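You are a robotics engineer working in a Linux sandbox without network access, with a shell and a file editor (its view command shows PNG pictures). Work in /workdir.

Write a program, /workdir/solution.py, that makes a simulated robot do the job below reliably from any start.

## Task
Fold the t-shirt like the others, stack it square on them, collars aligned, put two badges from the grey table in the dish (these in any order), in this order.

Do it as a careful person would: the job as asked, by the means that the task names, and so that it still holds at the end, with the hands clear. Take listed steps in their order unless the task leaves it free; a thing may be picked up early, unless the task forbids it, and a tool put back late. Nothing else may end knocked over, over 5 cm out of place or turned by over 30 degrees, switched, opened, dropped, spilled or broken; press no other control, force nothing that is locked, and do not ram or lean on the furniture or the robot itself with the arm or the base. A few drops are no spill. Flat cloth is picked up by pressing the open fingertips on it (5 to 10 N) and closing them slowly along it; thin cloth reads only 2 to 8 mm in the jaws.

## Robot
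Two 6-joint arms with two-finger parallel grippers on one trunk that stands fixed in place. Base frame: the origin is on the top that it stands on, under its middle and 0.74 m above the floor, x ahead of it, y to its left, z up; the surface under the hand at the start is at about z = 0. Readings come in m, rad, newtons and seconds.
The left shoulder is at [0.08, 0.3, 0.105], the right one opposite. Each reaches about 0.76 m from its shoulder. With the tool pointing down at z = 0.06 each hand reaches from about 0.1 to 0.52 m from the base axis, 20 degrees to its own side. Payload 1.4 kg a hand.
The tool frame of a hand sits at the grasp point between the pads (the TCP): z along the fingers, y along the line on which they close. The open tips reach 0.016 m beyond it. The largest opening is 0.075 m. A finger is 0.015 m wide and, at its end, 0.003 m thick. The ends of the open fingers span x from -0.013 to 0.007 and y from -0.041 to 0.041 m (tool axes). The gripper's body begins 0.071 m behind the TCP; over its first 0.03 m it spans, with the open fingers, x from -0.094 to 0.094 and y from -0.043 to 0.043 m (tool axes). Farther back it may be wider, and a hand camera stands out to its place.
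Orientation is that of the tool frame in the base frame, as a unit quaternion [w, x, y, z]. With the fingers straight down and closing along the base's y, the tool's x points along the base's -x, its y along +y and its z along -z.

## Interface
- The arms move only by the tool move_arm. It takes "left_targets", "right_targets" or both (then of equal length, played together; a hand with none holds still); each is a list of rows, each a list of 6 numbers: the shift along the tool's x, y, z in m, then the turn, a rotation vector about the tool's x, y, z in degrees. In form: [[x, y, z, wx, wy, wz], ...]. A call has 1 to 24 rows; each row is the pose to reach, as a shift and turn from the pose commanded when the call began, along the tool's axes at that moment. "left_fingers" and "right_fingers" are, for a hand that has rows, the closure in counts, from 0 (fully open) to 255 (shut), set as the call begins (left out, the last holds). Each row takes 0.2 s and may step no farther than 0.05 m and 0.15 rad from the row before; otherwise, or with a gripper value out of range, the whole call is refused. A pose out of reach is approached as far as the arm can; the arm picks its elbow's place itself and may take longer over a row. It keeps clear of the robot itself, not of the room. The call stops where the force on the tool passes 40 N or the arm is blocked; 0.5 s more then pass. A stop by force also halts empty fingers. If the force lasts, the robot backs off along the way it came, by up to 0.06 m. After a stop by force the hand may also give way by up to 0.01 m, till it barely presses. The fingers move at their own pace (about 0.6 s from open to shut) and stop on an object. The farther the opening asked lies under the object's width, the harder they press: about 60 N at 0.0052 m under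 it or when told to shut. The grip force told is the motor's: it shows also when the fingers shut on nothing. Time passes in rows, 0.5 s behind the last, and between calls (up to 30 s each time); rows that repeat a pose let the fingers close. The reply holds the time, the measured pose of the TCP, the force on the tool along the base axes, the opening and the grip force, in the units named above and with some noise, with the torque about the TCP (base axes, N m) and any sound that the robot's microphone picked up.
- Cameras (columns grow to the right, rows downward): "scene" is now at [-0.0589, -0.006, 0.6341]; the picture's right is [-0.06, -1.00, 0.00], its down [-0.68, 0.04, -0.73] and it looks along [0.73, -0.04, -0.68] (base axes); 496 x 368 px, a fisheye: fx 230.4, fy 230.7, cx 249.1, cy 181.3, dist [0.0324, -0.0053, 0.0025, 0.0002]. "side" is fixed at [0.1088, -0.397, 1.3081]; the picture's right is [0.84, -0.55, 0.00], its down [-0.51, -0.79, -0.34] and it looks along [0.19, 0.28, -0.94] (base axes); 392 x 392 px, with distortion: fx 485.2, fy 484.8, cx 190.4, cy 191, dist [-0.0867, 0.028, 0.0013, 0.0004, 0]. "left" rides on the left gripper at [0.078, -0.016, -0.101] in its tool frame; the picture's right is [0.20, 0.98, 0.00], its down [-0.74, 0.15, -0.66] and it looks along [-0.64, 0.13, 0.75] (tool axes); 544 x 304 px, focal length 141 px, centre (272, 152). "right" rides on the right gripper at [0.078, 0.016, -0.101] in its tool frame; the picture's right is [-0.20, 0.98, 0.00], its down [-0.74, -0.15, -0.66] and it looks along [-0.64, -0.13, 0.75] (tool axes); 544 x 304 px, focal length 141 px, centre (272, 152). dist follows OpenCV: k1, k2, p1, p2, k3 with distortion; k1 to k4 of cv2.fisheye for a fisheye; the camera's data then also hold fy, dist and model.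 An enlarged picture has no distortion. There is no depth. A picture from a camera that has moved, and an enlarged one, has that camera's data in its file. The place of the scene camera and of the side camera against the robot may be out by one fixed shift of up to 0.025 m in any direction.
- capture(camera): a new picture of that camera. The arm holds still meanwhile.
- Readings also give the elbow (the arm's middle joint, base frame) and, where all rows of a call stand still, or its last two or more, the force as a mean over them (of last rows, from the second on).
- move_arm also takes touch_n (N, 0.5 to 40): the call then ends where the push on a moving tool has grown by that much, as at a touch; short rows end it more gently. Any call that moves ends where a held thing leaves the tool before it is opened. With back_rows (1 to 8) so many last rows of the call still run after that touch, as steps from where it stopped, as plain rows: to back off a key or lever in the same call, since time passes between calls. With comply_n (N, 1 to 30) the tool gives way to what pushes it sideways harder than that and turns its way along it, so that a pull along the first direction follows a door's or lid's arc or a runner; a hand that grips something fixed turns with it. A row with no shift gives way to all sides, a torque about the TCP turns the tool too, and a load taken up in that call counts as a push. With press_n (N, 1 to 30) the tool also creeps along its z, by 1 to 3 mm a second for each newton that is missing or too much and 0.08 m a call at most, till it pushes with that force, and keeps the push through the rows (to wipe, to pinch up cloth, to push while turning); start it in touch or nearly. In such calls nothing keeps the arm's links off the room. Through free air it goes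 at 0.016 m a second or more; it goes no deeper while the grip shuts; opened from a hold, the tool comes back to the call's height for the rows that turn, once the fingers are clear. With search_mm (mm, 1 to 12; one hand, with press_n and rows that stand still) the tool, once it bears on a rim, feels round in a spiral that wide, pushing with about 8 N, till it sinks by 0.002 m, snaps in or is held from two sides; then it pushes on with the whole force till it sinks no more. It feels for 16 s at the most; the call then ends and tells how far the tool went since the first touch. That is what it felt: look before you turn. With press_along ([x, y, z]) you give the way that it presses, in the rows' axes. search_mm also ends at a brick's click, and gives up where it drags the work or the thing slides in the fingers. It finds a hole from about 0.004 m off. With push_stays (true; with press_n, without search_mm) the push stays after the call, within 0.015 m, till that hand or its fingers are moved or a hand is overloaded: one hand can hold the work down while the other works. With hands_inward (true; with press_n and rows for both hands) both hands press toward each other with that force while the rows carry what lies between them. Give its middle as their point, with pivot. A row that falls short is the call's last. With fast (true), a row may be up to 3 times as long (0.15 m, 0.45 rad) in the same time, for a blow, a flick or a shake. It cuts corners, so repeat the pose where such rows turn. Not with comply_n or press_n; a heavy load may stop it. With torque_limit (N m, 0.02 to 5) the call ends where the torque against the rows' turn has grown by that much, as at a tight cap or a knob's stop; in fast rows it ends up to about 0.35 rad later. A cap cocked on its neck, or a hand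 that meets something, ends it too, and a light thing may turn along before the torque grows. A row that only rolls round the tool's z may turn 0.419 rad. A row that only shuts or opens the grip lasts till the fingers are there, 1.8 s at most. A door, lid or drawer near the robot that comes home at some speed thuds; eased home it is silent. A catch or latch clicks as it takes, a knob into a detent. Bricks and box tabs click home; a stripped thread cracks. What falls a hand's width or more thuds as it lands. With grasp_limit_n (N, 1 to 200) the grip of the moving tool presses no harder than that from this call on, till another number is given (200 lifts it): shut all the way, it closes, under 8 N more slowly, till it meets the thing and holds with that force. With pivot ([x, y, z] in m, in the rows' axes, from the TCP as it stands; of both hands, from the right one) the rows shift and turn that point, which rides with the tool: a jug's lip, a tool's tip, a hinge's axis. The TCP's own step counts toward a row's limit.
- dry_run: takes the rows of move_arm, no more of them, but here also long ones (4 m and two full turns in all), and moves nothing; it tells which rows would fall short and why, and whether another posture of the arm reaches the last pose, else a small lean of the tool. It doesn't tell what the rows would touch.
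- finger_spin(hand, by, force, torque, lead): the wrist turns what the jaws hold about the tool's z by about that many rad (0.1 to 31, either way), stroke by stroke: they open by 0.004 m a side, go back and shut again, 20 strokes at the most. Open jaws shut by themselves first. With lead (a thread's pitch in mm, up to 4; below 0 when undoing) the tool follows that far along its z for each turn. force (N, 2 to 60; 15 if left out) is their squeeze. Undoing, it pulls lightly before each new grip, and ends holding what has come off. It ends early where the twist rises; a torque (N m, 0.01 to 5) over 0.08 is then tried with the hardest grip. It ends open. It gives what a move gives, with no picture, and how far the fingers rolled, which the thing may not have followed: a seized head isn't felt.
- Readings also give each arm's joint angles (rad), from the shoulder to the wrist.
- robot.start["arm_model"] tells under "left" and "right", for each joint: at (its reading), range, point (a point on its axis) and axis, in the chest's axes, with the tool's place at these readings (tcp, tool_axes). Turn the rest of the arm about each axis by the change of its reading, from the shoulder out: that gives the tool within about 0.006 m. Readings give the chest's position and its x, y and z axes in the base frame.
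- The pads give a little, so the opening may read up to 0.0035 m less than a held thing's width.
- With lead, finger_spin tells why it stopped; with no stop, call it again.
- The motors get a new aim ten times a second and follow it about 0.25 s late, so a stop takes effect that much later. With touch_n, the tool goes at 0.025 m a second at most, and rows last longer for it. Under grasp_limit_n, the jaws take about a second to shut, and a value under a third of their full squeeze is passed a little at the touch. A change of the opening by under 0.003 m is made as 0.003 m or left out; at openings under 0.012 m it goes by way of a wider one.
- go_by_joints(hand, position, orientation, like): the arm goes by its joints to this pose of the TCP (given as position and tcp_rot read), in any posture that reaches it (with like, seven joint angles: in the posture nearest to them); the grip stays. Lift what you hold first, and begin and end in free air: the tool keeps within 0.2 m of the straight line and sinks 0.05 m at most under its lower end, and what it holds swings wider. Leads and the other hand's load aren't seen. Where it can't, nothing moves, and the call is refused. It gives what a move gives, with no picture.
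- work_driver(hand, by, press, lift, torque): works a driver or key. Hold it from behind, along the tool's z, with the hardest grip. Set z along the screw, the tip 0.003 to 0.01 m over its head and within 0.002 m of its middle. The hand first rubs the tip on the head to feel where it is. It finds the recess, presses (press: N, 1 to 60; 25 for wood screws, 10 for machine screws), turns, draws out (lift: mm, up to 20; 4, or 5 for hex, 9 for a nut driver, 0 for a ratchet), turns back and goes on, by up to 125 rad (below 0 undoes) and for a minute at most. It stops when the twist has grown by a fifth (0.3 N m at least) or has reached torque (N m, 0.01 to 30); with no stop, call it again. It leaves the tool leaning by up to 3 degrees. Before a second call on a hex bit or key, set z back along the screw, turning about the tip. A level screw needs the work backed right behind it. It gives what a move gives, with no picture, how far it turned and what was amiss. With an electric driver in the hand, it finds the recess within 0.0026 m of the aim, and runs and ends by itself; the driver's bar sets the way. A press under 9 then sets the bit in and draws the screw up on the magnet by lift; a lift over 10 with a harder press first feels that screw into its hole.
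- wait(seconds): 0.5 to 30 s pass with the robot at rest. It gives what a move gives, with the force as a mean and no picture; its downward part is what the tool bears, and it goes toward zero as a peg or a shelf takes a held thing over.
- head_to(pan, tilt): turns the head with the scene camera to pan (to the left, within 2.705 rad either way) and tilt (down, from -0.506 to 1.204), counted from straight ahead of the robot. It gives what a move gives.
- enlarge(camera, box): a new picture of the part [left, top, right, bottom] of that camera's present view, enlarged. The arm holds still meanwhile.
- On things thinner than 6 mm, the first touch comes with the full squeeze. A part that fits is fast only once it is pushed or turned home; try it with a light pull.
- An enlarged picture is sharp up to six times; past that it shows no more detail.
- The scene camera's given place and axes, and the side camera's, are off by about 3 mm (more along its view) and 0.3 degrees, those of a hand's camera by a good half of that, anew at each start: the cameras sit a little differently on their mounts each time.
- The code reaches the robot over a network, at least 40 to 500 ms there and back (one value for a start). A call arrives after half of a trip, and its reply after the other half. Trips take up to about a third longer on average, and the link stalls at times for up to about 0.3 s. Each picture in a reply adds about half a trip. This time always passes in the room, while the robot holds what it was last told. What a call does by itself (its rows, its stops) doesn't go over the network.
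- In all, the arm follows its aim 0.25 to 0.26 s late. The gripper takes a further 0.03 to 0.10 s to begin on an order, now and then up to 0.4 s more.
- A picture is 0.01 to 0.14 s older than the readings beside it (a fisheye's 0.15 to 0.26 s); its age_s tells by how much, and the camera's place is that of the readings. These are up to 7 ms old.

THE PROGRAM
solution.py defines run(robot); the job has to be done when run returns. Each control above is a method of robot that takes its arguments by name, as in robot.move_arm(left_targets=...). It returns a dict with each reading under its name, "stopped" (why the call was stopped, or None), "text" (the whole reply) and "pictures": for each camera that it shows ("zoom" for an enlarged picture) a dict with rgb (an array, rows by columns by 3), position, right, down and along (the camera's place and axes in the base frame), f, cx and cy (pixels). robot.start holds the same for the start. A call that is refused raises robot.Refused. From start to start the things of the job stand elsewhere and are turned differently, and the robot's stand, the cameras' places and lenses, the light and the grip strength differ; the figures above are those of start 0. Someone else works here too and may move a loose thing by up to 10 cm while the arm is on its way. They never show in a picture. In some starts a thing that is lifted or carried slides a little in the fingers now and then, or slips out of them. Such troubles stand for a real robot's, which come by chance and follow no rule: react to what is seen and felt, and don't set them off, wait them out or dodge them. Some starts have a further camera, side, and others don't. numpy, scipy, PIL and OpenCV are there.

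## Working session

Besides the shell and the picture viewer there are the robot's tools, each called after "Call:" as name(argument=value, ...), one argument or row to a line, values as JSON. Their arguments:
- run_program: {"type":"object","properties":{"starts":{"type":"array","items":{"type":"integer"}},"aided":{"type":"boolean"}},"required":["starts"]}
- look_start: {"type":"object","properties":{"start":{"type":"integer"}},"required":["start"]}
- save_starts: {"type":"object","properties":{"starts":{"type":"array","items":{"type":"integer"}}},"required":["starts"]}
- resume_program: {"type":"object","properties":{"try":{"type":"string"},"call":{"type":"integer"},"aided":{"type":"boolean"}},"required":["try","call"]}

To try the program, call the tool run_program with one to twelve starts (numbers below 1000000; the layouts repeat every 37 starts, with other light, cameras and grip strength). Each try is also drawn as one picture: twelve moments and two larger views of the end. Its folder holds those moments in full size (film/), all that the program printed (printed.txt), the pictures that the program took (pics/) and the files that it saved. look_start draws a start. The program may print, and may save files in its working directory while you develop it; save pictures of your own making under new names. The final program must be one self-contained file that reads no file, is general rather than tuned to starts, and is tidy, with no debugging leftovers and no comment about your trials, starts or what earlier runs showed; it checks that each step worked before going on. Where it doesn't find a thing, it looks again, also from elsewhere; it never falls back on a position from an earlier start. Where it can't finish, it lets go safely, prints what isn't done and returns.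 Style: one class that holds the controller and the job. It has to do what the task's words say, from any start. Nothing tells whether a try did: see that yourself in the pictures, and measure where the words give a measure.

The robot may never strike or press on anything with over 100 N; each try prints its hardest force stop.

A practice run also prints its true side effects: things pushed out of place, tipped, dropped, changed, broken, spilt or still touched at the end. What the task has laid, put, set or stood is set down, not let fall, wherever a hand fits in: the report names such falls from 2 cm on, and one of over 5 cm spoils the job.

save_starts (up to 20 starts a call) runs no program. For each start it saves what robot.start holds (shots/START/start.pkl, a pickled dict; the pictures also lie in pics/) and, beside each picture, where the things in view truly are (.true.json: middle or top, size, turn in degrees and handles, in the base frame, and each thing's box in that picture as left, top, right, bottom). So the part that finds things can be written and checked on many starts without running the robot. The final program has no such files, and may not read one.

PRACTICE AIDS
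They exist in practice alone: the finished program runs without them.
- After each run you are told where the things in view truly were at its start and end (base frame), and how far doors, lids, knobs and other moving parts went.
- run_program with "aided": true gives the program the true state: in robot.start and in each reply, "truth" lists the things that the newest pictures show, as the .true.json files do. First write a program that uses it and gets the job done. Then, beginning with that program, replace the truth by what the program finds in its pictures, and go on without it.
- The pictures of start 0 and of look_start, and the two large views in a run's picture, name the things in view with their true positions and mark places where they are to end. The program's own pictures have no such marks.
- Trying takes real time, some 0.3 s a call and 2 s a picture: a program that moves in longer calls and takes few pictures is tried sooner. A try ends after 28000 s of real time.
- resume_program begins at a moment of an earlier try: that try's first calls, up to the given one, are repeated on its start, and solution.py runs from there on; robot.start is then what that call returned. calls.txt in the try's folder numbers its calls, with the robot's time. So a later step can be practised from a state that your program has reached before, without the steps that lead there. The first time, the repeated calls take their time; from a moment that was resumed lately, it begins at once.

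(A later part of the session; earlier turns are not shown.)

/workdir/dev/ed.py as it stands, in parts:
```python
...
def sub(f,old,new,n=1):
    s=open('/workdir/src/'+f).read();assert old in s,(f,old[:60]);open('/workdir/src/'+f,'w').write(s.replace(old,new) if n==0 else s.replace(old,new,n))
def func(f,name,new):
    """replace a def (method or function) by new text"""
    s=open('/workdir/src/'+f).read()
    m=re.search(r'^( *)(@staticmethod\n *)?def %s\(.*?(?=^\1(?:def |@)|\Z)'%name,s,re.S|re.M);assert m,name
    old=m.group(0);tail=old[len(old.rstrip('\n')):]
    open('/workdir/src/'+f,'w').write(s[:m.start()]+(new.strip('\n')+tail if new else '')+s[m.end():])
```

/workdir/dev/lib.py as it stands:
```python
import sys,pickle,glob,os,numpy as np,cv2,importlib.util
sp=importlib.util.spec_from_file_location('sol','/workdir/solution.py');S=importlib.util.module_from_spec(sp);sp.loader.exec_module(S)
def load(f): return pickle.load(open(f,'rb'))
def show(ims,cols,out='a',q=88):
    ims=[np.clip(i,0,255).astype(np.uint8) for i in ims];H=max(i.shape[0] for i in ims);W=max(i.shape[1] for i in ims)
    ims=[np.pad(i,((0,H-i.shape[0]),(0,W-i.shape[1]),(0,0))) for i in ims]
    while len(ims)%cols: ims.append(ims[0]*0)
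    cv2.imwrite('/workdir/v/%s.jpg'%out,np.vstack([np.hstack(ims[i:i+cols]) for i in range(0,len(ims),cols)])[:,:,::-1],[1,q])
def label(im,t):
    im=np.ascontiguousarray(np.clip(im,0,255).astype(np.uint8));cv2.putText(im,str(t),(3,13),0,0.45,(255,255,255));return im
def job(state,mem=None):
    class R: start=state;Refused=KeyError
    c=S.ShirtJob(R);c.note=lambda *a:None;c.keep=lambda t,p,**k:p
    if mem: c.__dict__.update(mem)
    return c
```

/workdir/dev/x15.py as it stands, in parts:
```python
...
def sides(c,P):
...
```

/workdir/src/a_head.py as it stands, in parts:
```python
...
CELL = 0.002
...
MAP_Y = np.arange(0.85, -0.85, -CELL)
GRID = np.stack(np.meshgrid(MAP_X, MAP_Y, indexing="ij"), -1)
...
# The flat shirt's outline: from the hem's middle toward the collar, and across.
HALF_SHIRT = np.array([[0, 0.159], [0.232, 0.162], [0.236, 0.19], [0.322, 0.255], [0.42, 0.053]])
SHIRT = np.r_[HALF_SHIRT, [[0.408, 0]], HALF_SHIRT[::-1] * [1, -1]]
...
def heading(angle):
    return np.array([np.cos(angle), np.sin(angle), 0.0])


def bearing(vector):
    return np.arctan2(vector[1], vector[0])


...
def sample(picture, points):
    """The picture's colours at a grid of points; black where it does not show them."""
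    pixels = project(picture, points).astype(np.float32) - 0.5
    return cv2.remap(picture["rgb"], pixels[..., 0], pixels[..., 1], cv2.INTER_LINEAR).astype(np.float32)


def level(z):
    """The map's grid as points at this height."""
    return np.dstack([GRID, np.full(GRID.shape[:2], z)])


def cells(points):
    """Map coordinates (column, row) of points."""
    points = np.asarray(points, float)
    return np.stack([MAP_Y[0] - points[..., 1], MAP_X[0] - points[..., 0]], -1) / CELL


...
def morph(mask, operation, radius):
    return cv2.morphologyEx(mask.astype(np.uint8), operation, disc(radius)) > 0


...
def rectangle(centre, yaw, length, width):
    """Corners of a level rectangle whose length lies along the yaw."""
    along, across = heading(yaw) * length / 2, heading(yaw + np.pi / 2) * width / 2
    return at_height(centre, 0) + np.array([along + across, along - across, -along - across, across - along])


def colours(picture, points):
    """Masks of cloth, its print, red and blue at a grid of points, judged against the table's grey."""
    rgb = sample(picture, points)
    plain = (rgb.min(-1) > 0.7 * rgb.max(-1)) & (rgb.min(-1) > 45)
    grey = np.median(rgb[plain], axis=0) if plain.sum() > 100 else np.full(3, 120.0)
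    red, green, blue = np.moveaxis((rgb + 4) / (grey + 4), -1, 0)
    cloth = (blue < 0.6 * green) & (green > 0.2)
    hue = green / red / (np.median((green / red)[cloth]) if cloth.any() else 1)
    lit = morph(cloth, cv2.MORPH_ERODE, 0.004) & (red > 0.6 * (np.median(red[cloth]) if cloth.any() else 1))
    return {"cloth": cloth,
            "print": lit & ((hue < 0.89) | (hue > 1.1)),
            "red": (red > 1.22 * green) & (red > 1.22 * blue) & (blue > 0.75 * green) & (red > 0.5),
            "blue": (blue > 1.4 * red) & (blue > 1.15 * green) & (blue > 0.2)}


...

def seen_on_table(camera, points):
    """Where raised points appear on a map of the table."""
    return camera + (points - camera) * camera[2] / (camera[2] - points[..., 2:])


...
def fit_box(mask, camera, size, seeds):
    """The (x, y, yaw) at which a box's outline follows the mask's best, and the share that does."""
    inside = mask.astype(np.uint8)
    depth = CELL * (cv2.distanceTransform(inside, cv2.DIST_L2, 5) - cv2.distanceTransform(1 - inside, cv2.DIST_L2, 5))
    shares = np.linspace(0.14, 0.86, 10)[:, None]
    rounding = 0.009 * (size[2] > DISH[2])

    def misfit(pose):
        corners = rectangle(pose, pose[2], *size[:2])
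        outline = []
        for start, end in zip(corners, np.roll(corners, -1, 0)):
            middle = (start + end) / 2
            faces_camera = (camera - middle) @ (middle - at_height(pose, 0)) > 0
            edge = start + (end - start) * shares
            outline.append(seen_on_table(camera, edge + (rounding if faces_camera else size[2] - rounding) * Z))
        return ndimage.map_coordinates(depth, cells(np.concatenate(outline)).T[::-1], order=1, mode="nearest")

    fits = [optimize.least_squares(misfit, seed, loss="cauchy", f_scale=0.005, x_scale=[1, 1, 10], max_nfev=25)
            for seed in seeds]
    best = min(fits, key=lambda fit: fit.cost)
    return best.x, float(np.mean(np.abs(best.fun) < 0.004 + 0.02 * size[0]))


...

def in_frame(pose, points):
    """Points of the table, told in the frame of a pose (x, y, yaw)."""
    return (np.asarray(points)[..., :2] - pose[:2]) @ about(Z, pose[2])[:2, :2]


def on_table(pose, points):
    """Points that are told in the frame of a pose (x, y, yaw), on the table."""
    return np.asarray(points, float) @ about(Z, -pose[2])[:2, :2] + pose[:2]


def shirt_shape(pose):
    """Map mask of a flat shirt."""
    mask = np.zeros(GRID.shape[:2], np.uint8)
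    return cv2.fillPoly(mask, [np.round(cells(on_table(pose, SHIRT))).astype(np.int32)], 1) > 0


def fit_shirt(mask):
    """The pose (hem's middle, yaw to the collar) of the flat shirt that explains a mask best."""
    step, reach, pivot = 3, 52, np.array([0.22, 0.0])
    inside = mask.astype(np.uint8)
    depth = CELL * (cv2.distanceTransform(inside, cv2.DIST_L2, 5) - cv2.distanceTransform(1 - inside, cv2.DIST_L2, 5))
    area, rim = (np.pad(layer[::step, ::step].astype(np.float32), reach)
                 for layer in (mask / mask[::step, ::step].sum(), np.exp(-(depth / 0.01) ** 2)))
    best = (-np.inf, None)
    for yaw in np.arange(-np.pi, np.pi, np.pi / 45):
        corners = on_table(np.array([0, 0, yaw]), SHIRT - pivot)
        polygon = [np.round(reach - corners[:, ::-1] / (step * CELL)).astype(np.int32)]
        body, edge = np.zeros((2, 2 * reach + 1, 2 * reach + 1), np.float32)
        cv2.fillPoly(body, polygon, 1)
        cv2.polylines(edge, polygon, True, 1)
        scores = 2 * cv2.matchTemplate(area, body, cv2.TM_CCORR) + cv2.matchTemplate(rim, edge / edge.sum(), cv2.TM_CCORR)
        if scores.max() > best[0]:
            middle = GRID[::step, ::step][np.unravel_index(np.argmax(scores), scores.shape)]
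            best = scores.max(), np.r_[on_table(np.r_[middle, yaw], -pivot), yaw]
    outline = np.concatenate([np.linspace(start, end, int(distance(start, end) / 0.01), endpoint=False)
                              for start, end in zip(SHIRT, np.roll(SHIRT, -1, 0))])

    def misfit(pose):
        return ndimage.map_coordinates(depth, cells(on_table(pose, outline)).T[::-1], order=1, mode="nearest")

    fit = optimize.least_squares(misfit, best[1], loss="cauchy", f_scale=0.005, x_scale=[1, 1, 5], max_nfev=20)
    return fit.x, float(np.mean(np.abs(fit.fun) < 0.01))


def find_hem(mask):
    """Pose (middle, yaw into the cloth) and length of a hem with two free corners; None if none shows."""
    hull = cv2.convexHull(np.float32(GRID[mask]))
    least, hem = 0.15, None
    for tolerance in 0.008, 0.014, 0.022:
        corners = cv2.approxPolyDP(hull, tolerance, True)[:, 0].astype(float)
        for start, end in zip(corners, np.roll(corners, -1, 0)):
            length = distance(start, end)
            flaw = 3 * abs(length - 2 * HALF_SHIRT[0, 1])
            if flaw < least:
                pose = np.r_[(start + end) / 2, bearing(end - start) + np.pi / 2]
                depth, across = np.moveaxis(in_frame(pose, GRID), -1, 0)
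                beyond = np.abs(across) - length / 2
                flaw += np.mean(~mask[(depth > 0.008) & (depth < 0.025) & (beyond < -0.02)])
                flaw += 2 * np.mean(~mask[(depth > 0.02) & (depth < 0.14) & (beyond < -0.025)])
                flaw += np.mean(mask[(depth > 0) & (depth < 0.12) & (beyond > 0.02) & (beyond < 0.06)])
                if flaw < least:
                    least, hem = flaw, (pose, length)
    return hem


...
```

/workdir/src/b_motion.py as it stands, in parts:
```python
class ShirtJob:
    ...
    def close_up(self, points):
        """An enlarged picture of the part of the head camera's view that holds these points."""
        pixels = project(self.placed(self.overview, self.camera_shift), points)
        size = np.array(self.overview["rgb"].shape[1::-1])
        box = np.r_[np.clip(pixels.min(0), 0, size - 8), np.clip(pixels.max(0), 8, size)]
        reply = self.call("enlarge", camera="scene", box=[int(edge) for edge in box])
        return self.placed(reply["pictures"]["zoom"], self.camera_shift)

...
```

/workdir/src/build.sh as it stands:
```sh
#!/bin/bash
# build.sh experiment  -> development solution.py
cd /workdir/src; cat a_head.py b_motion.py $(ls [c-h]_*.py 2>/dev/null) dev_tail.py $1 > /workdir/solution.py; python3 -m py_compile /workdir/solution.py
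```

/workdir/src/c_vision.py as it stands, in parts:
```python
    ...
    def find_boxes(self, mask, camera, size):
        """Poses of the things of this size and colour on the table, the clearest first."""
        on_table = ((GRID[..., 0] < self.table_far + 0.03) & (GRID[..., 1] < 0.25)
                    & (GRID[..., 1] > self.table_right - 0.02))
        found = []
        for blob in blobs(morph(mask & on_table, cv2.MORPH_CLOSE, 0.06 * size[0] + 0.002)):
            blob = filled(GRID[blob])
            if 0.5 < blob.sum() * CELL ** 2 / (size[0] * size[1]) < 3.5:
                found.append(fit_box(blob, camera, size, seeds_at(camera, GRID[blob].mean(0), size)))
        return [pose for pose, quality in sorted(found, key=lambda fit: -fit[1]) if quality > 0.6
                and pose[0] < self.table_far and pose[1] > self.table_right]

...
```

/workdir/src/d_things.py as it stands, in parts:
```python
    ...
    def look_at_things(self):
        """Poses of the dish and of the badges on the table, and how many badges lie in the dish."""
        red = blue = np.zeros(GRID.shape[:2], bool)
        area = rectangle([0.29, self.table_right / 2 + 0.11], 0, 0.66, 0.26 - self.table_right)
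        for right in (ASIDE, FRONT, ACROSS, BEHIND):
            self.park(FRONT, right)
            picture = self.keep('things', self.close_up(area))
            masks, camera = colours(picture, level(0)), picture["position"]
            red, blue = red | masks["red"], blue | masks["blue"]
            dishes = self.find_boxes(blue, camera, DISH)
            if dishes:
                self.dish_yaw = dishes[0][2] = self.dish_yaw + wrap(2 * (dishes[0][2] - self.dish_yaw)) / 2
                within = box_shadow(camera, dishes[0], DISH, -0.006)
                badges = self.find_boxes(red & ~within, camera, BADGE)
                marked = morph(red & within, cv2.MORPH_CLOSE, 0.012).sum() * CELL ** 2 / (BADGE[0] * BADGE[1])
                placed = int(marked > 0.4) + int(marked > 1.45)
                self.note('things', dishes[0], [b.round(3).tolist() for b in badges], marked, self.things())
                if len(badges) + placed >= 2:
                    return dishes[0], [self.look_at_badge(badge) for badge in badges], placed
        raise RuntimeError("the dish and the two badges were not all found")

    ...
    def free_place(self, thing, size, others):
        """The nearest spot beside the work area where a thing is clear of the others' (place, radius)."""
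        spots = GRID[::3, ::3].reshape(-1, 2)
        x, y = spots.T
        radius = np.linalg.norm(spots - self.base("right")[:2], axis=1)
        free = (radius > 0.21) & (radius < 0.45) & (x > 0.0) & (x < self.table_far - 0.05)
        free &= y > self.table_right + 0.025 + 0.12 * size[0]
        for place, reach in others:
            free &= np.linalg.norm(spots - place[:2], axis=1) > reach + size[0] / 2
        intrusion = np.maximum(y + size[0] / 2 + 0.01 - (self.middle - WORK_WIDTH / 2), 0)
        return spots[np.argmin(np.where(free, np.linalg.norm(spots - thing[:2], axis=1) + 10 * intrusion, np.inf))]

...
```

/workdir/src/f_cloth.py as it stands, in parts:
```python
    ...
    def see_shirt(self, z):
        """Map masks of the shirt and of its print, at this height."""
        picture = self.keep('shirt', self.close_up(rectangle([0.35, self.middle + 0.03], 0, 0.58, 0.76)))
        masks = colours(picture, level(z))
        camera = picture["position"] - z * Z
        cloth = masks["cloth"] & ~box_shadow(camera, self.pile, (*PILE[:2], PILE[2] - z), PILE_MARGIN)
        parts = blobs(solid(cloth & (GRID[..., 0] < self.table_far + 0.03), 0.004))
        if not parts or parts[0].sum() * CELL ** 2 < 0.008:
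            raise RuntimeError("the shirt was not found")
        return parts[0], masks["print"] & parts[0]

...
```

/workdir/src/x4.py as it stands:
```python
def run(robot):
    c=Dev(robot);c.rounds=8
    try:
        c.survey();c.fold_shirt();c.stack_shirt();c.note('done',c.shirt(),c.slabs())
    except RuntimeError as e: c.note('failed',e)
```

View /workdir/v/b.jpg

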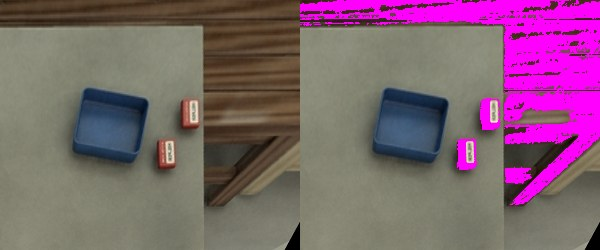

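```bash
cd /workdir/dev; cat ed.py; cat > p1.py <<'E'
from ed import *
A='a_head.py'
sub(A,'''    return {"cloth": cloth,
            "print": lit & ((hue < 0.89) | (hue > 1.1)),
            "red": (red > 1.22 * green) & (red > 1.22 * blue) & (blue > 0.75 * green) & (red > 0.5),''',
'''    return {"cloth": cloth, "print": lit & ((hue < 0.89) | (hue > 1.1)), "stripes": lit & (hue < 0.89),
            "red": (red > 1.38 * green) & (red > 1.38 * blue) & (blue > 0.75 * green) & (red > 0.5),''')
s=open('/workdir/src/'+A).read()
i=s.index('def fit_shirt(mask)');j=s.index('def find_hem(mask)')
s=s[:i]+'''def fit_body(mask):
    """Pose (hem's middle, yaw to the collar) of a flat shirt with its collar far, and the share of its outline that fits."""
    half = np.r_[np.linspace([0.07, 0.16], [0.21, 0.162], 12), np.linspace([0.38, 0.135], HALF_SHIRT[-1], 12), [[0.41, 0.02]]]
    outline, depth, points = np.r_[half, half * [1, -1]], signed_depth(mask), GRID[mask]

    def misfit(pose):
        return ndimage.map_coordinates(depth, cells(on_table(pose, outline)).T[::-1], order=1, mode="nearest")

    seeds = [[points[:, 0].max() - HALF_SHIRT[-1, 0], np.median(points[:, 1]) - 0.2 * yaw, yaw] for yaw in (-0.15, 0, 0.15)]
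    best = min((optimize.least_squares(misfit, seed, loss="cauchy", f_scale=0.005, x_scale=[1, 1, 5], max_nfev=20)
                for seed in seeds), key=lambda fit: fit.cost)
    return best.x, float(np.mean(np.abs(best.fun) < 0.01))


'''+s[j:]
s=s.replace('''    inside = mask.astype(np.uint8)
    depth = CELL * (cv2.distanceTransform(inside, cv2.DIST_L2, 5) - cv2.distanceTransform(1 - inside, cv2.DIST_L2, 5))
    shares''','''    depth = signed_depth(mask)
    shares''')
s=s.replace('''def seen_on_table(''','''def signed_depth(mask):
    """How far each cell lies inside the mask; negative outside it."""
    inside = mask.astype(np.uint8)
    return CELL * (cv2.distanceTransform(inside, cv2.DIST_L2, 5) - cv2.distanceTransform(1 - inside, cv2.DIST_L2, 5))


def area(mask):
    return mask.sum() * CELL ** 2


def seen_on_table(''')
s=s.replace('''def find_hem(mask):
    """Pose (middle, yaw into the cloth) and length of a hem with two free corners; None if none shows."""''','''def find_hem(mask, held):
    """Pose (middle, yaw into the cloth) and length of a straight edge like the hem; None if none shows.

    The edge along which the cloth was just held is passed over.
    """''')
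s=s.replace('''            if flaw < least:
                pose = np.r_[(start + end) / 2, bearing(end - start) + np.pi / 2]
''','''            pose = np.r_[(start + end) / 2, bearing(end - start) + np.pi / 2]
            if flaw < least and not (held and all(abs(in_frame(pose, spot)[0]) < 0.06 for spot in held)):
''')
s=s.replace('\n\n\n\ndef in_frame','\n\n\ndef in_frame')
open('/workdir/src/'+A,'w').write(s)
sub('d_things.py','area = rectangle([0.29','region = rectangle([0.29')
sub('d_things.py','self.close_up(area)','self.close_up(region)')
sub('d_things.py','self.table_right + 0.025 + 0.12 * size[0]','self.table_right + 0.035 + 0.05 * size[0]')
sub('c_vision.py','''        on_table = ((GRID[..., 0] < self.table_far + 0.03) & (GRID[..., 1] < 0.25)
                    & (GRID[..., 1] > self.table_right - 0.02))''','''        within = (GRID[..., 0] < self.table_far + size[2]) & (GRID[..., 1] < 0.25) & (GRID[..., 1] > self.table_right - 0.6 * size[2])''')
sub('c_vision.py','mask & on_table,','mask & within,')
sub('f_cloth.py','return parts[0], masks["print"] & parts[0]','return {**{name: masks[name] & parts[0] for name in masks}, "cloth": parts[0]}')
E
python3 p1.py; ../src/build.sh x4.py; cat > t_body.py <<'E'
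from lib import *
ims=[]
for f in sorted(glob.glob('/workdir/runs/04[01]*/k*_shirt.pkl')):
    pic,st,mem,_=load(f);c=job(st,mem);c.close_up=lambda p:pic
    try: m=c.see_shirt(0.004)
    except RuntimeError: continue
    sh=m['cloth'];pose,share=S.fit_body(sh)
    if share<0.5: continue
    u,v=np.moveaxis(S.in_frame(pose,S.GRID),-1,0)
    near=np.percentile(u[sh&(np.abs(v)<0.12)],0.5)
    core=(u>near+0.025)&(u<0.385)&(np.abs(v)<np.interp(u,[0.3,0.385],[0.145,0.08]))
    g=np.log(S.sample(pic,S.level(0.004))[...,:2].sum(-1)+5);hp=cv2.GaussianBlur(g,(0,0),2)-cv2.GaussianBlur(g,(0,0),8)
    inner=S.morph(core&sh,cv2.MORPH_ERODE,0.03)
    T=[t for t in st['truth'] if t['name']=='yellow t-shirt'][0];n=S.in_frame(pose,np.array(T['neck'])*[1,mem['mirror'],1]);h=S.in_frame(pose,np.mean(T['own_corners'][:2],0)*[1,mem['mirror'],1])
    print(f[14:30],f[-13:-10],'share %.2f cover %.3f near %.3f out %.4f wr %.4f print %.4f'%(share,sh[core].mean(),near,S.area(sh&~S.morph(S.shirt_shape(pose),cv2.MORPH_DILATE,0.02)),hp[inner].std(),S.area(m['print'])),pose.round(2),'neck',n.round(3),'hem',h.round(3))
E
python3 t_body.py; cat t_rigid.py | head -30
```

```text
import re
def sub(f,old,new,n=1):
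    s=open('/workdir/src/'+f).read();assert old in s,(f,old[:60]);open('/workdir/src/'+f,'w').write(s.replace(old,new) if n==0 else s.replace(old,new,n))
def func(f,name,new):
    """replace a def (method or function) by new text"""
    s=open('/workdir/src/'+f).read()
    m=re.search(r'^( *)(@staticmethod\n *)?def %s\(.*?(?=^\1(?:def |@)|\Z)'%name,s,re.S|re.M);assert m,name
    old=m.group(0);tail=old[len(old.rstrip('\n')):]
    open('/workdir/src/'+f,'w').write(s[:m.start()]+(new.strip('\n')+tail if new else '')+s[m.end():])
040_start20/k20_ k20 share 0.54 cover 0.952 near 0.077 out 0.0000 wr 0.0429 print 0.0000 [ 0.08 -0.07  0.18] neck [0.273 0.135] hem [ 0.259 -0.123]
040_start21/k18_ k18 share 0.52 cover 0.990 near 0.122 out 0.0013 wr 0.0326 print 0.0000 [ 0.06  0.11 -0.39] neck [0.146 0.047] hem [ 0.399 -0.034]
040_start22/k20_ k20 share 0.64 cover 0.994 near 0.085 out 0.0023 wr 0.0274 print 0.0006 [ 0.11  0.11 -0.21] neck [0.166 0.021] hem [ 0.38 -0.01]
040_start23/k22_ k22 share 0.54 cover 0.932 near 0.100 out 0.0002 wr 0.0456 print 0.0000 [ 0.06 -0.   -0.07] neck [0.233 0.054] hem [0.391 0.005]
040_start25/k27_ k27 share 0.52 cover 0.985 near 0.101 out 0.0041 wr 0.0262 print 0.0000 [ 0.1  -0.01 -0.09] neck [ 0.208 -0.001] hem [0.399 0.048]
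040_start30/k18_ k18 share 0.50 cover 0.971 near 0.118 out 0.0008 wr 0.0337 print 0.0010 [ 0.07  0.09 -0.36] neck [0.144 0.065] hem [ 0.399 -0.041]
040_start30/k20_ k20 share 0.50 cover 0.904 near -0.003 out 0.0062 wr 0.0268 print 0.0000 [0.13 0.01 0.31] neck [0.298 0.141] hem [ 0.121 -0.191]
040_start30/k22_ k22 share 0.50 cover 0.846 near 0.001 out 0.0000 wr 0.0457 print 0.0037 [0.13 0.04 0.23] neck [0.238 0.187] hem [ 0.093 -0.151]
040_start30/k24_ k24 share 0.56 cover 0.942 near 0.160 out 0.0028 wr 0.0306 print 0.0000 [ 0.06 -0.03  0.15] neck [0.388 0.123] hem [ 0.229 -0.11 ]
040_start34/k12_ k12 share 0.54 cover 0.954 near 0.105 out 0.0015 wr 0.0505 print 0.0009 [ 0.1  -0.09  0.12] neck [ 0.12  -0.023] hem [ 0.39  -0.045]
040_start34/k15_ k15 share 0.50 cover 0.859 near 0.132 out 0.0030 wr 0.0289 print 0.0000 [ 0.04 -0.05  0.  ] neck [ 0.354 -0.156] hem [0.252 0.083]
040_start34/k18_ k18 share 0.52 cover 1.000 near 0.108 out 0.0052 wr 0.0247 print 0.0000 [ 0.06 -0.13  0.21] neck [ 0.222 -0.005] hem [ 0.397 -0.034]
040_start34/k21_ k21 share 0.56 cover 0.745 near 0.215 out 0.0060 wr 0.0208 print 0.0000 [ 0.07 -0.12  0.39] neck [ 0.285 -0.103] hem [ 0.374 -0.01 ]
040_start7/k19_s k19 share 0.56 cover 0.919 near 0.193 out 0.0017 wr 0.0427 print 0.0000 [-0.02  0.03 -0.2 ] neck [0.396 0.103] hem [ 0.331 -0.049]
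040_start9/k15_s k15 share 0.52 cover 0.779 near 0.095 out 0.0000 wr 0.0729 print 0.0009 [ 0.06 -0.02 -0.17] neck [0.169 0.044] hem [ 0.393 -0.056]
041_start0/k17_s k17 share 0.52 cover 0.907 near 0.092 out 0.0050 wr 0.0207 print 0.0000 [ 0.1   0.06 -0.25] neck [ 0.362 -0.147] hem [0.214 0.082]
041_start0/k23_s k23 share 0.50 cover 0.927 near 0.149 out 0.0029 wr 0.0328 print 0.0000 [ 0.07  0.07 -0.25] neck [ 0.369 -0.137] hem [0.257 0.098]
041_start0/k26_s k26 share 0.60 cover 0.996 near 0.095 out 0.0050 wr 0.0197 print 0.0000 [ 0.1   0.   -0.14] neck [ 0.199 -0.002] hem [0.4   0.033]
041_start0/k29_s k29 share 0.92 cover 1.000 near 0.029 out 0.0000 wr 0.0134 print 0.0000 [ 0.11 -0.01 -0.09] neck [0.418 0.019] hem [ 0.074 -0.003]
041_start13/k30_ k30 share 0.68 cover 0.931 near -0.006 out 0.0021 wr 0.0353 print 0.0000 [ 0.19 -0.13  0.75] neck [0.39  0.122] hem [ 0.065 -0.06 ]
041_start13/k35_ k35 share 0.50 cover 0.920 near 0.134 out 0.0045 wr 0.0430 print 0.0014 [ 0.07 -0.01  0.1 ] neck [0.345 0.144] hem [ 0.224 -0.1  ]
041_start13/k38_ k38 share 0.54 cover 1.000 near 0.090 out 0.0049 wr 0.0225 print 0.0011 [0.11 0.03 0.02] neck [0.18  0.006] hem [ 0.404 -0.03 ]
041_start2/k18_s k18 share 0.62 cover 0.994 near 0.061 out 0.0055 wr 0.0569 print 0.0027 [ 0.13 -0.08  0.23] neck [0.068 0.017] hem [ 0.389 -0.04 ]
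041_start2/k21_s k21 share 0.68 cover 0.991 near 0.037 out 0.0000 wr 0.0430 print 0.0000 [ 0.13 -0.04 -0.06] neck [ 0.419 -0.006] hem [ 0.083 -0.008]
041_start2/k31_s k31 share 0.62 cover 0.914 near 0.100 out 0.0011 wr 0.0418 print 0.0002 [ 0.08 -0.08  0.36] neck [0.204 0.031] hem [ 0.385 -0.064]
041_start20/k21_ k21 share 0.52 cover 0.990 near 0.077 out 0.0060 wr 0.0260 print 0.0000 [ 0.1  -0.08  0.38] neck [0.321 0.138] hem [ 0.193 -0.221]
041_start20/k30_ k30 share 0.52 cover 0.897 near 0.112 out 0.0051 wr 0.0490 print 0.0019 [ 0.06 -0.02 -0.04] neck [ 0.381 -0.133] hem [0.189 0.092]
041_start20/k33_ k33 share 0.58 cover 0.995 near 0.087 out 0.0046 wr 0.0249 print 0.0011 [ 0.09 -0.08  0.03] neck [0.189 0.005] hem [0.407 0.031]
041_start22/k16_ k16 share 0.58 cover 0.998 near 0.091 out 0.0040 wr 0.0218 print 0.0045 [ 0.13  0.07 -0.19] neck [0.172 0.001] hem [0.403 0.025]
041_start22/k18_ k18 share 0.92 cover 1.000 near 0.041 out 0.0000 wr 0.0147 print 0.0000 [0.13 0.05 0.03] neck [0.422 0.008] hem [ 0.079 -0.001]
041_start23/k18_ k18 share 0.56 cover 0.997 near 0.085 out 0.0039 wr 0.0184 print 0.0037 [ 0.15 -0.   -0.1 ] neck [0.178 0.001] hem [0.413 0.029]
041_start23/k21_ k21 share 1.00 cover 1.000 near 0.055 out 0.0000 wr 0.0165 print 0.0000 [ 0.08 -0.03  0.01] neck [0.416 0.003] hem [0.119 0.011]
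041_start23/k23_ k23 share 0.60 cover 0.999 near 0.117 out 0.0000 wr 0.0248 print 0.0000 [ 0.04 -0.04  0.15] neck [ 0.238 -0.006] hem [ 0.372 -0.026]
041_start25/k25_ k25 share 0.68 cover 0.868 near 0.054 out 0.0051 wr 0.0242 print 0.0000 [ 0.13  0.13 -0.43] neck [ 0.382 -0.137] hem [0.155 0.105]
041_start25/k27_ k27 share 0.56 cover 0.985 near 0.092 out 0.0033 wr 0.0317 print 0.0000 [ 0.1  -0.03  0.  ] neck [ 0.182 -0.023] hem [0.4   0.029]
041_start25/k30_ k30 share 0.90 cover 1.000 near 0.030 out 0.0000 wr 0.0128 print 0.0000 [ 0.11 -0.01  0.01] neck [0.417 0.019] hem [ 0.06  -0.004]
041_start30/k24_ k24 share 0.70 cover 0.944 near 0.093 out 0.0000 wr 0.0186 print 0.0000 [ 0.07  0.06 -0.  ] neck [0.396 0.115] hem [ 0.131 -0.024]
041_start30/k28_ k28 share 0.50 cover 0.915 near 0.080 out 0.0000 wr 0.0295 print 0.0000 [0.05 0.04 0.01] neck [0.171 0.163] hem [ 0.188 -0.132]
041_start30/k36_ k36 share 0.56 cover 0.987 near 0.098 out 0.0032 wr 0.0254 print 0.0009 [ 0.09  0.09 -0.15] neck [0.172 0.018] hem [ 0.376 -0.013]
041_start34/k15_ k15 share 0.60 cover 0.997 near 0.094 out 0.0006 wr 0.0245 print 0.0000 [ 0.04 -0.05 -0.15] neck [ 0.126 -0.053] hem [0.399 0.039]
041_start34/k18_ k18 share 0.92 cover 1.000 near 0.029 out 0.0000 wr 0.0375 print 0.0056 [ 0.14 -0.05 -0.02] neck [0.416 0.001] hem [0.062 0.004]
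041_start34/k22_ k22 share 0.52 cover 0.970 near 0.061 out 0.0015 wr 0.0408 print 0.0035 [ 0.14 -0.13  0.36] neck [ 0.093 -0.034] hem [0.376 0.007]
041_start7/k20_s k20 share 0.54 cover 0.977 near 0.107 out 0.0033 wr 0.0193 print 0.0031 [0.1  0.07 0.11] neck [ 0.205 -0.034] hem [ 0.392 -0.044]
041_start7/k22_s k22 share 0.78 cover 0.998 near 0.031 out 0.0000 wr 0.0163 print 0.0000 [0.11 0.04 0.1 ] neck [0.419 0.02 ] hem [ 0.071 -0.007]
041_start7/k24_s k24 share 0.50 cover 0.992 near 0.113 out 0.0001 wr 0.0304 print 0.0000 [ 0.05  0.07 -0.08] neck [0.249 0.   ] hem [ 0.396 -0.036]
041_start7/k26_s k26 share 0.74 cover 0.999 near 0.035 out 0.0000 wr 0.0210 print 0.0000 [0.12 0.03 0.09] neck [ 0.421 -0.004] hem [0.075 0.009]
041_start9/k20_s k20 share 0.94 cover 1.000 near 0.029 out 0.0000 wr 0.0201 print 0.0000 [ 0.14 -0.05  0.02] neck [ 0.418 -0.02 ] hem [0.061 0.007]
import sys,time;sys.path.insert(0,'/workdir/dev')
from lib import *
np.set_printoptions(precision=3,suppress=True,linewidth=200)
def err(p,t,off=0,per=180): return '(%3.0f %3.0f %3.0f)'%(*(1000*(p[:2]-t['centre'][:2])),(np.degrees(p[2])-t['yaw']-off+per/2)%per-per/2)
for d in sorted(glob.glob('/workdir/runs/029_*')):
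    K=[load(f) for f in sorted(glob.glob(d+'/k*.pkl'))];c=job(K[0][1]);it=iter([K[1][0],K[2][0]]);c.close_up=lambda p:next(it);c.calibrate()
    P=[c.placed(K[i][0],c.camera_shift) for i in (0,4,5)];c.find_table(P[0]);t0=time.time()
    M=[S.colours(p,S.level(0)) for p in P];m={k:M[0][k]|M[1][k]|M[2][k] for k in M[0]};cam=P[0]['position']
    T={}
    for k in K:
        for t in k[1]['truth']: T[t['name'],tuple(t.get('centre',[0]))]=t
    tr=lambda n,p:min([t for t in T.values() if t['name']==n],key=lambda t:S.distance(t['centre'],p)-5*t['centre'][2])
    p,q=c.find_pile(m,cam);out='pile %s %.2f'%(err(p,tr('folded yellow t-shirt',p),-90,360),q)
    for n,col,sz in(('dish','blue',S.DISH),('badge','red',S.BADGE)): out+=' %s '%n[0]+''.join(err(p,tr(n,p)) for p in c.find_boxes(m[col],cam,sz))
    print(d[-7:],(c.camera_shift*1000).round(),'%.2f %.2f %.2f'%(c.table_far,c.table_left,c.table_right),out,'%.1f'%(time.time()-t0))
```

```bash
cd /workdir/dev; cat > t_body2.py <<'E'
from lib import *
from scipy import optimize,ndimage
ims=[]
for a in '0:29 22:18 23:21 7:22 7:26 2:21 9:20 25:30 34:18'.split():
    s,k=a.split(':');f=glob.glob('/workdir/runs/041_start%s/k%02d_*.pkl'%(s,int(k)))[0]
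    pic,st,mem,_=load(f);c=job(st,mem);c.close_up=lambda p:pic;sh=c.see_shirt(0.004)['cloth']
    pose,share=S.fit_body(sh)
    T=[t for t in st['truth'] if t['name']=='yellow t-shirt'][0];n=S.in_frame(pose,np.array(T['neck'])*[1,mem['mirror'],1])
    im=cv2.resize(S.sample(pic,S.level(0.004)),None,fx=2,fy=2);im=np.ascontiguousarray(im.clip(0,255).astype(np.uint8))
    cs,_=cv2.findContours(cv2.resize(sh.astype(np.uint8),None,fx=2,fy=2,interpolation=0),0,1);cv2.drawContours(im,cs,-1,(0,0,255))
    cv2.polylines(im,[(S.cells(S.on_table(pose,S.SHIRT))*2+1).astype(np.int32)],True,(255,0,0))
    y=int(S.cells([0,mem['middle']])[0]*2);ims.append(label(im[100:620,y-290:y+290],a+' %s %.2f'%(n.round(3),share)));print(a,pose.round(3),n.round(3),share)
show(ims,3,'a')
E
python3 t_body2.py
```

```text
0:29 [ 0.108 -0.011 -0.092] [0.418 0.019] 0.92
22:18 [0.128 0.048 0.027] [0.422 0.008] 0.92
23:21 [ 0.077 -0.027  0.01 ] [0.416 0.003] 1.0
7:22 [0.106 0.036 0.104] [0.419 0.02 ] 0.78
7:26 [0.118 0.035 0.093] [ 0.421 -0.004] 0.74
2:21 [ 0.133 -0.037 -0.064] [ 0.419 -0.006] 0.68
9:20 [ 0.145 -0.055  0.022] [ 0.418 -0.02 ] 0.94
25:30 [ 0.113 -0.012  0.012] [0.417 0.019] 0.9
34:18 [ 0.143 -0.051 -0.018] [0.416 0.001] 0.92
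```

View /workdir/v/a.jpg

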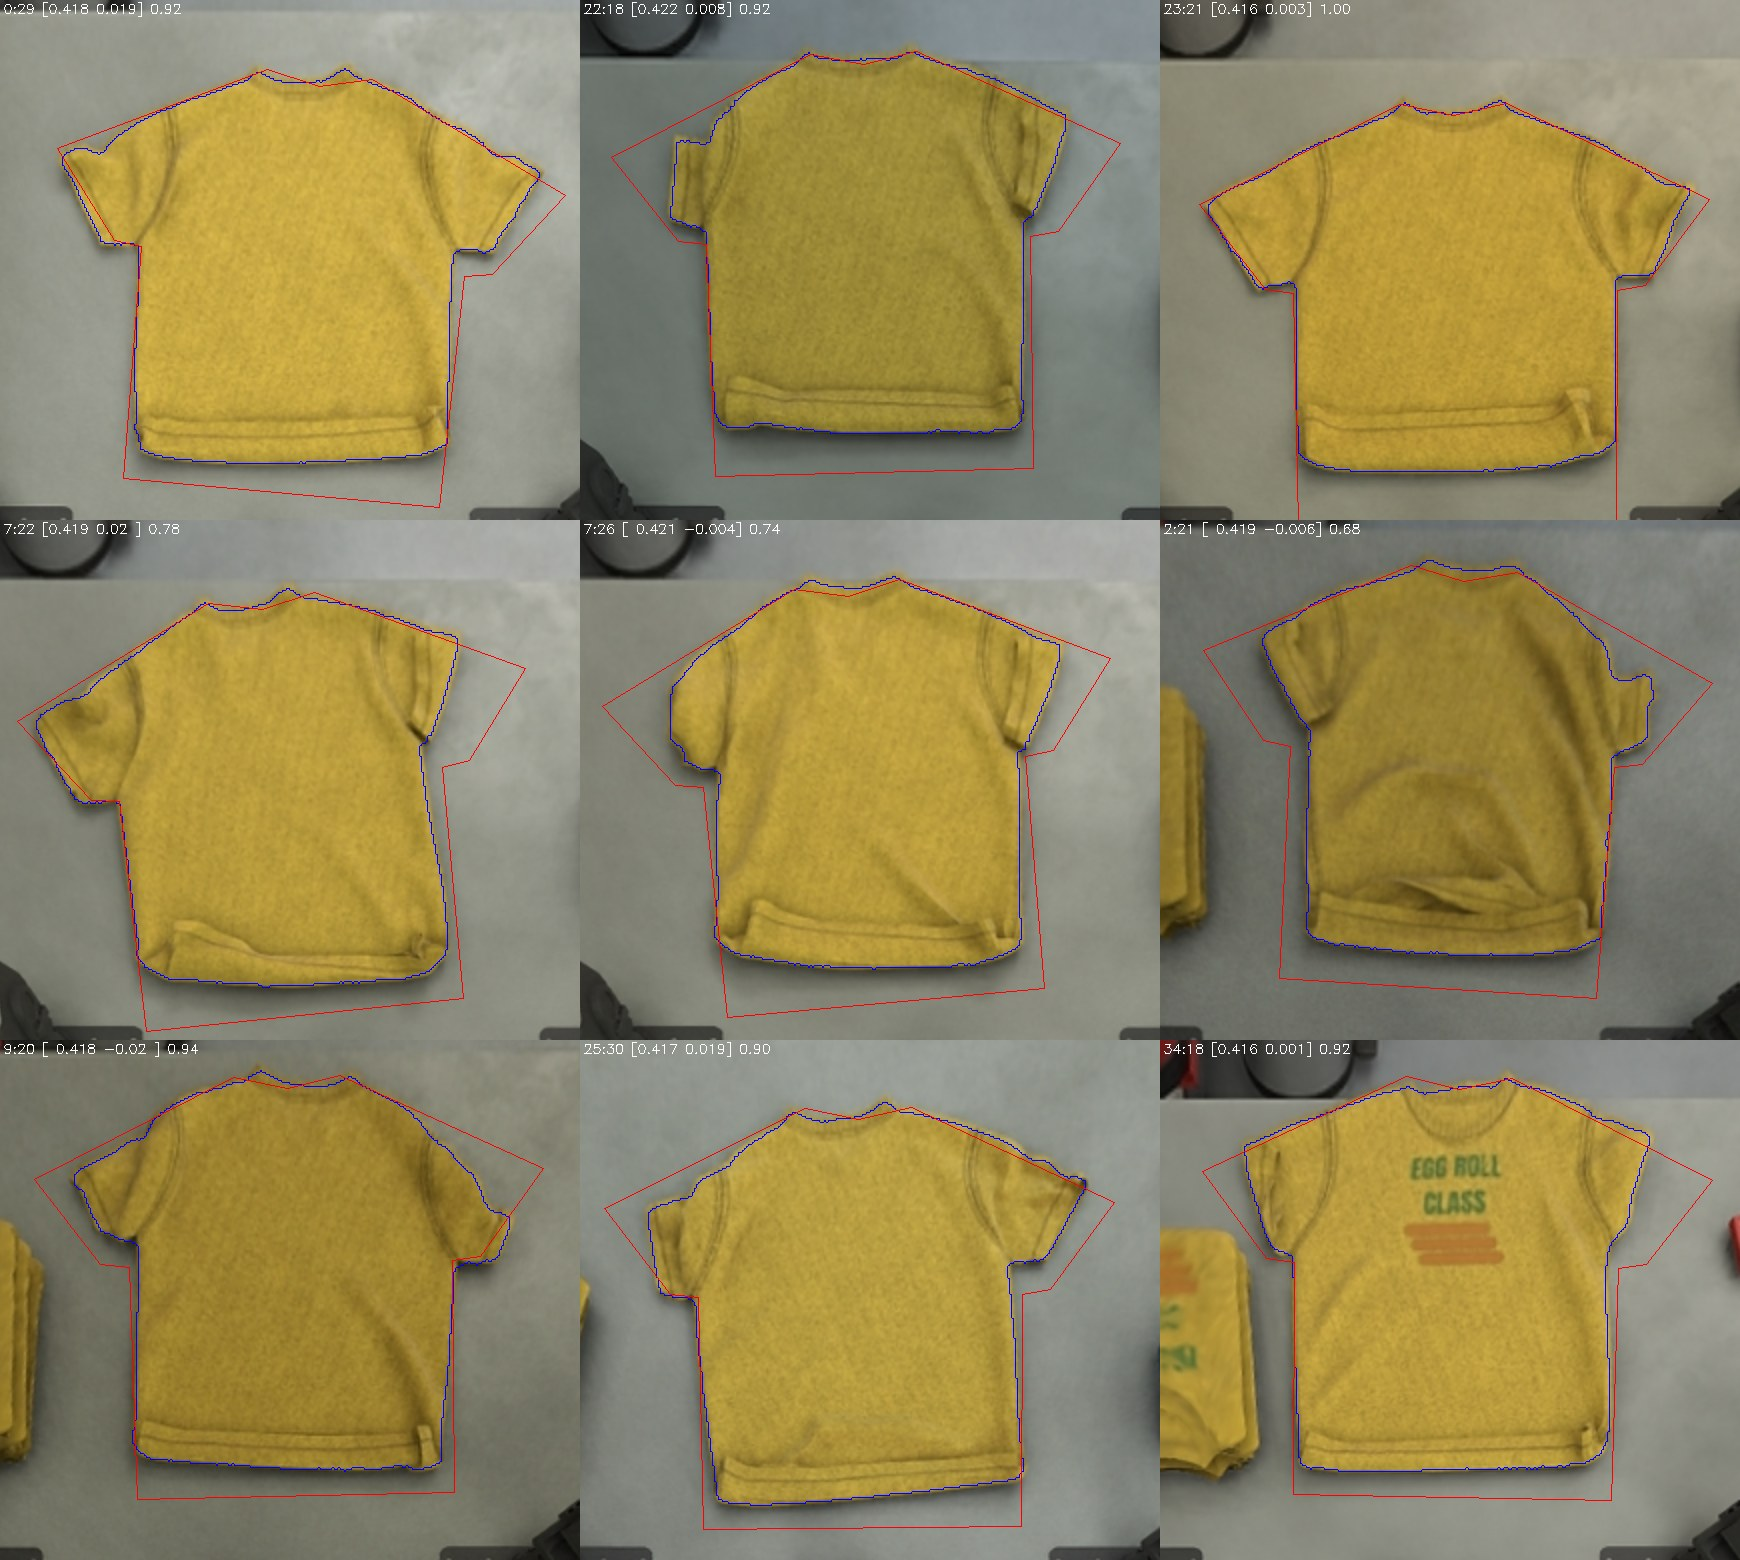

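```bash
cd /workdir/dev; cat > p2.py <<'E'
from ed import *
A='a_head.py'
sub(A,"HALF_SHIRT = np.array([[0, 0.159], [0.232, 0.162], [0.236, 0.19], [0.322, 0.255], [0.42, 0.053]])","HALF_SHIRT = np.array([[0, 0.157], [0.235, 0.157], [0.238, 0.19], [0.322, 0.25], [0.42, 0.046]])")
func(A,'fit_body','''
def centre_line(mask):
    """Pose (hem's middle, yaw to the collar) of a shirt whose collar lies far, from its collar and its sides."""
    tops = ndimage.gaussian_filter1d(np.where(mask, GRID[..., 0], 0).max(0), 1.5)
    half = round(HALF_SHIRT[-1, 1] / CELL)
    ends = (np.roll(tops, half) + np.roll(tops, -half)) / 2
    column = np.argmax(ends - 0.5 * ndimage.uniform_filter1d(tops, half) - (tops < tops.max() - 0.05))
    collar = np.array([ends[column], MAP_Y[column]])
    points = GRID[mask]
    body = points[np.abs(collar[0] - 0.27 - points[:, 0]) < 0.06]
    yaw = bearing(collar - body.mean(0)) if len(body) else 0.0
    return np.r_[collar - HALF_SHIRT[-1, 0] * heading(yaw)[:2], yaw]
''')
E
python3 p2.py; ../src/build.sh x4.py; sed -i 's/pose,share=S.fit_body(sh)/pose,share=S.centre_line(sh),1/' t_body2.py; python3 t_body2.py
python3 - <<'E'
s=open('t_body.py').read()
s=s.replace("pose,share=S.fit_body(sh)\n    if share<0.5: continue","pose=S.centre_line(sh);share=0")
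s=s.replace("    near=np","    if not (sh&(np.abs(v)<0.12)).any(): continue\n    near=np")
s=s.replace("    g=np.log","    out=S.area(sh&~S.morph(S.shirt_shape(pose),cv2.MORPH_DILATE,0.02))\n    if sh[core].mean()<0.95 or near>0.09: continue\n    g=np.log")
open('t_body.py','w').write(s)
E
python3 t_body.py
```

```text
0:29 [ 0.108 -0.017 -0.03 ] [ 0.418 -0.   ] 1
22:18 [0.126 0.052 0.028] [0.424 0.004] 1
23:21 [ 0.078 -0.027  0.011] [0.416 0.002] 1
7:22 [0.106 0.038 0.134] [0.419 0.005] 1
7:26 [0.121 0.044 0.056] [0.418 0.002] 1
2:21 [ 0.136 -0.049 -0.049] [ 0.416 -0.   ] 1
9:20 [ 0.146 -0.046 -0.044] [ 0.418 -0.002] 1
25:30 [ 0.113 -0.02   0.075] [0.418 0.   ] 1
34:18 [ 0.136 -0.048 -0.02 ] [ 0.423 -0.002] 1
041_start0/k29_s k29 share 0.00 cover 1.000 near 0.032 out 0.0000 wr 0.0122 print 0.0000 [ 0.11 -0.02 -0.03] neck [ 0.418 -0.   ] hem [ 0.074 -0.001]
041_start2/k21_s k21 share 0.00 cover 1.000 near 0.034 out 0.0000 wr 0.0476 print 0.0000 [ 0.14 -0.05 -0.05] neck [ 0.416 -0.   ] hem [0.079 0.003]
041_start22/k18_ k18 share 0.00 cover 1.000 near 0.043 out 0.0000 wr 0.0141 print 0.0000 [0.13 0.05 0.03] neck [0.424 0.004] hem [ 0.081 -0.005]
041_start23/k21_ k21 share 0.00 cover 1.000 near 0.055 out 0.0000 wr 0.0164 print 0.0000 [ 0.08 -0.03  0.01] neck [0.416 0.002] hem [0.119 0.01 ]
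041_start23/k29_ k29 share 0.00 cover 0.973 near 0.059 out 0.0004 wr 0.0406 print 0.0053 [ 0.13 -0.05  0.09] neck [ 0.267 -0.159] hem [0.146 0.131]
041_start23/k32_ k32 share 0.00 cover 0.952 near 0.074 out 0.0018 wr 0.0242 print 0.0003 [ 0.1  -0.01 -0.02] neck [ 0.16  -0.046] hem [0.392 0.074]
041_start25/k30_ k30 share 0.00 cover 1.000 near 0.033 out 0.0000 wr 0.0126 print 0.0000 [ 0.11 -0.02  0.08] neck [0.418 0.   ] hem [0.06 0.  ]
041_start30/k22_ k22 share 0.00 cover 0.990 near 0.072 out 0.0042 wr 0.0194 print 0.0000 [ 0.08  0.07 -0.13] neck [0.257 0.199] hem [ 0.233 -0.12 ]
041_start34/k18_ k18 share 0.00 cover 1.000 near 0.036 out 0.0000 wr 0.0372 print 0.0056 [ 0.14 -0.05 -0.02] neck [ 0.423 -0.002] hem [0.07  0.001]
041_start34/k22_ k22 share 0.00 cover 0.968 near 0.041 out 0.0000 wr 0.0417 print 0.0035 [ 0.12 -0.06  0.08] neck [ 0.107 -0.074] hem [0.367 0.043]
041_start7/k22_s k22 share 0.00 cover 0.999 near 0.029 out 0.0000 wr 0.0158 print 0.0000 [0.11 0.04 0.13] neck [0.419 0.005] hem [ 0.071 -0.011]
041_start7/k26_s k26 share 0.00 cover 1.000 near 0.034 out 0.0000 wr 0.0213 print 0.0000 [0.12 0.04 0.06] neck [0.418 0.002] hem [0.071 0.003]
041_start9/k20_s k20 share 0.00 cover 1.000 near 0.030 out 0.0000 wr 0.0204 print 0.0000 [ 0.15 -0.05 -0.04] neck [ 0.418 -0.002] hem [0.06  0.002]
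```

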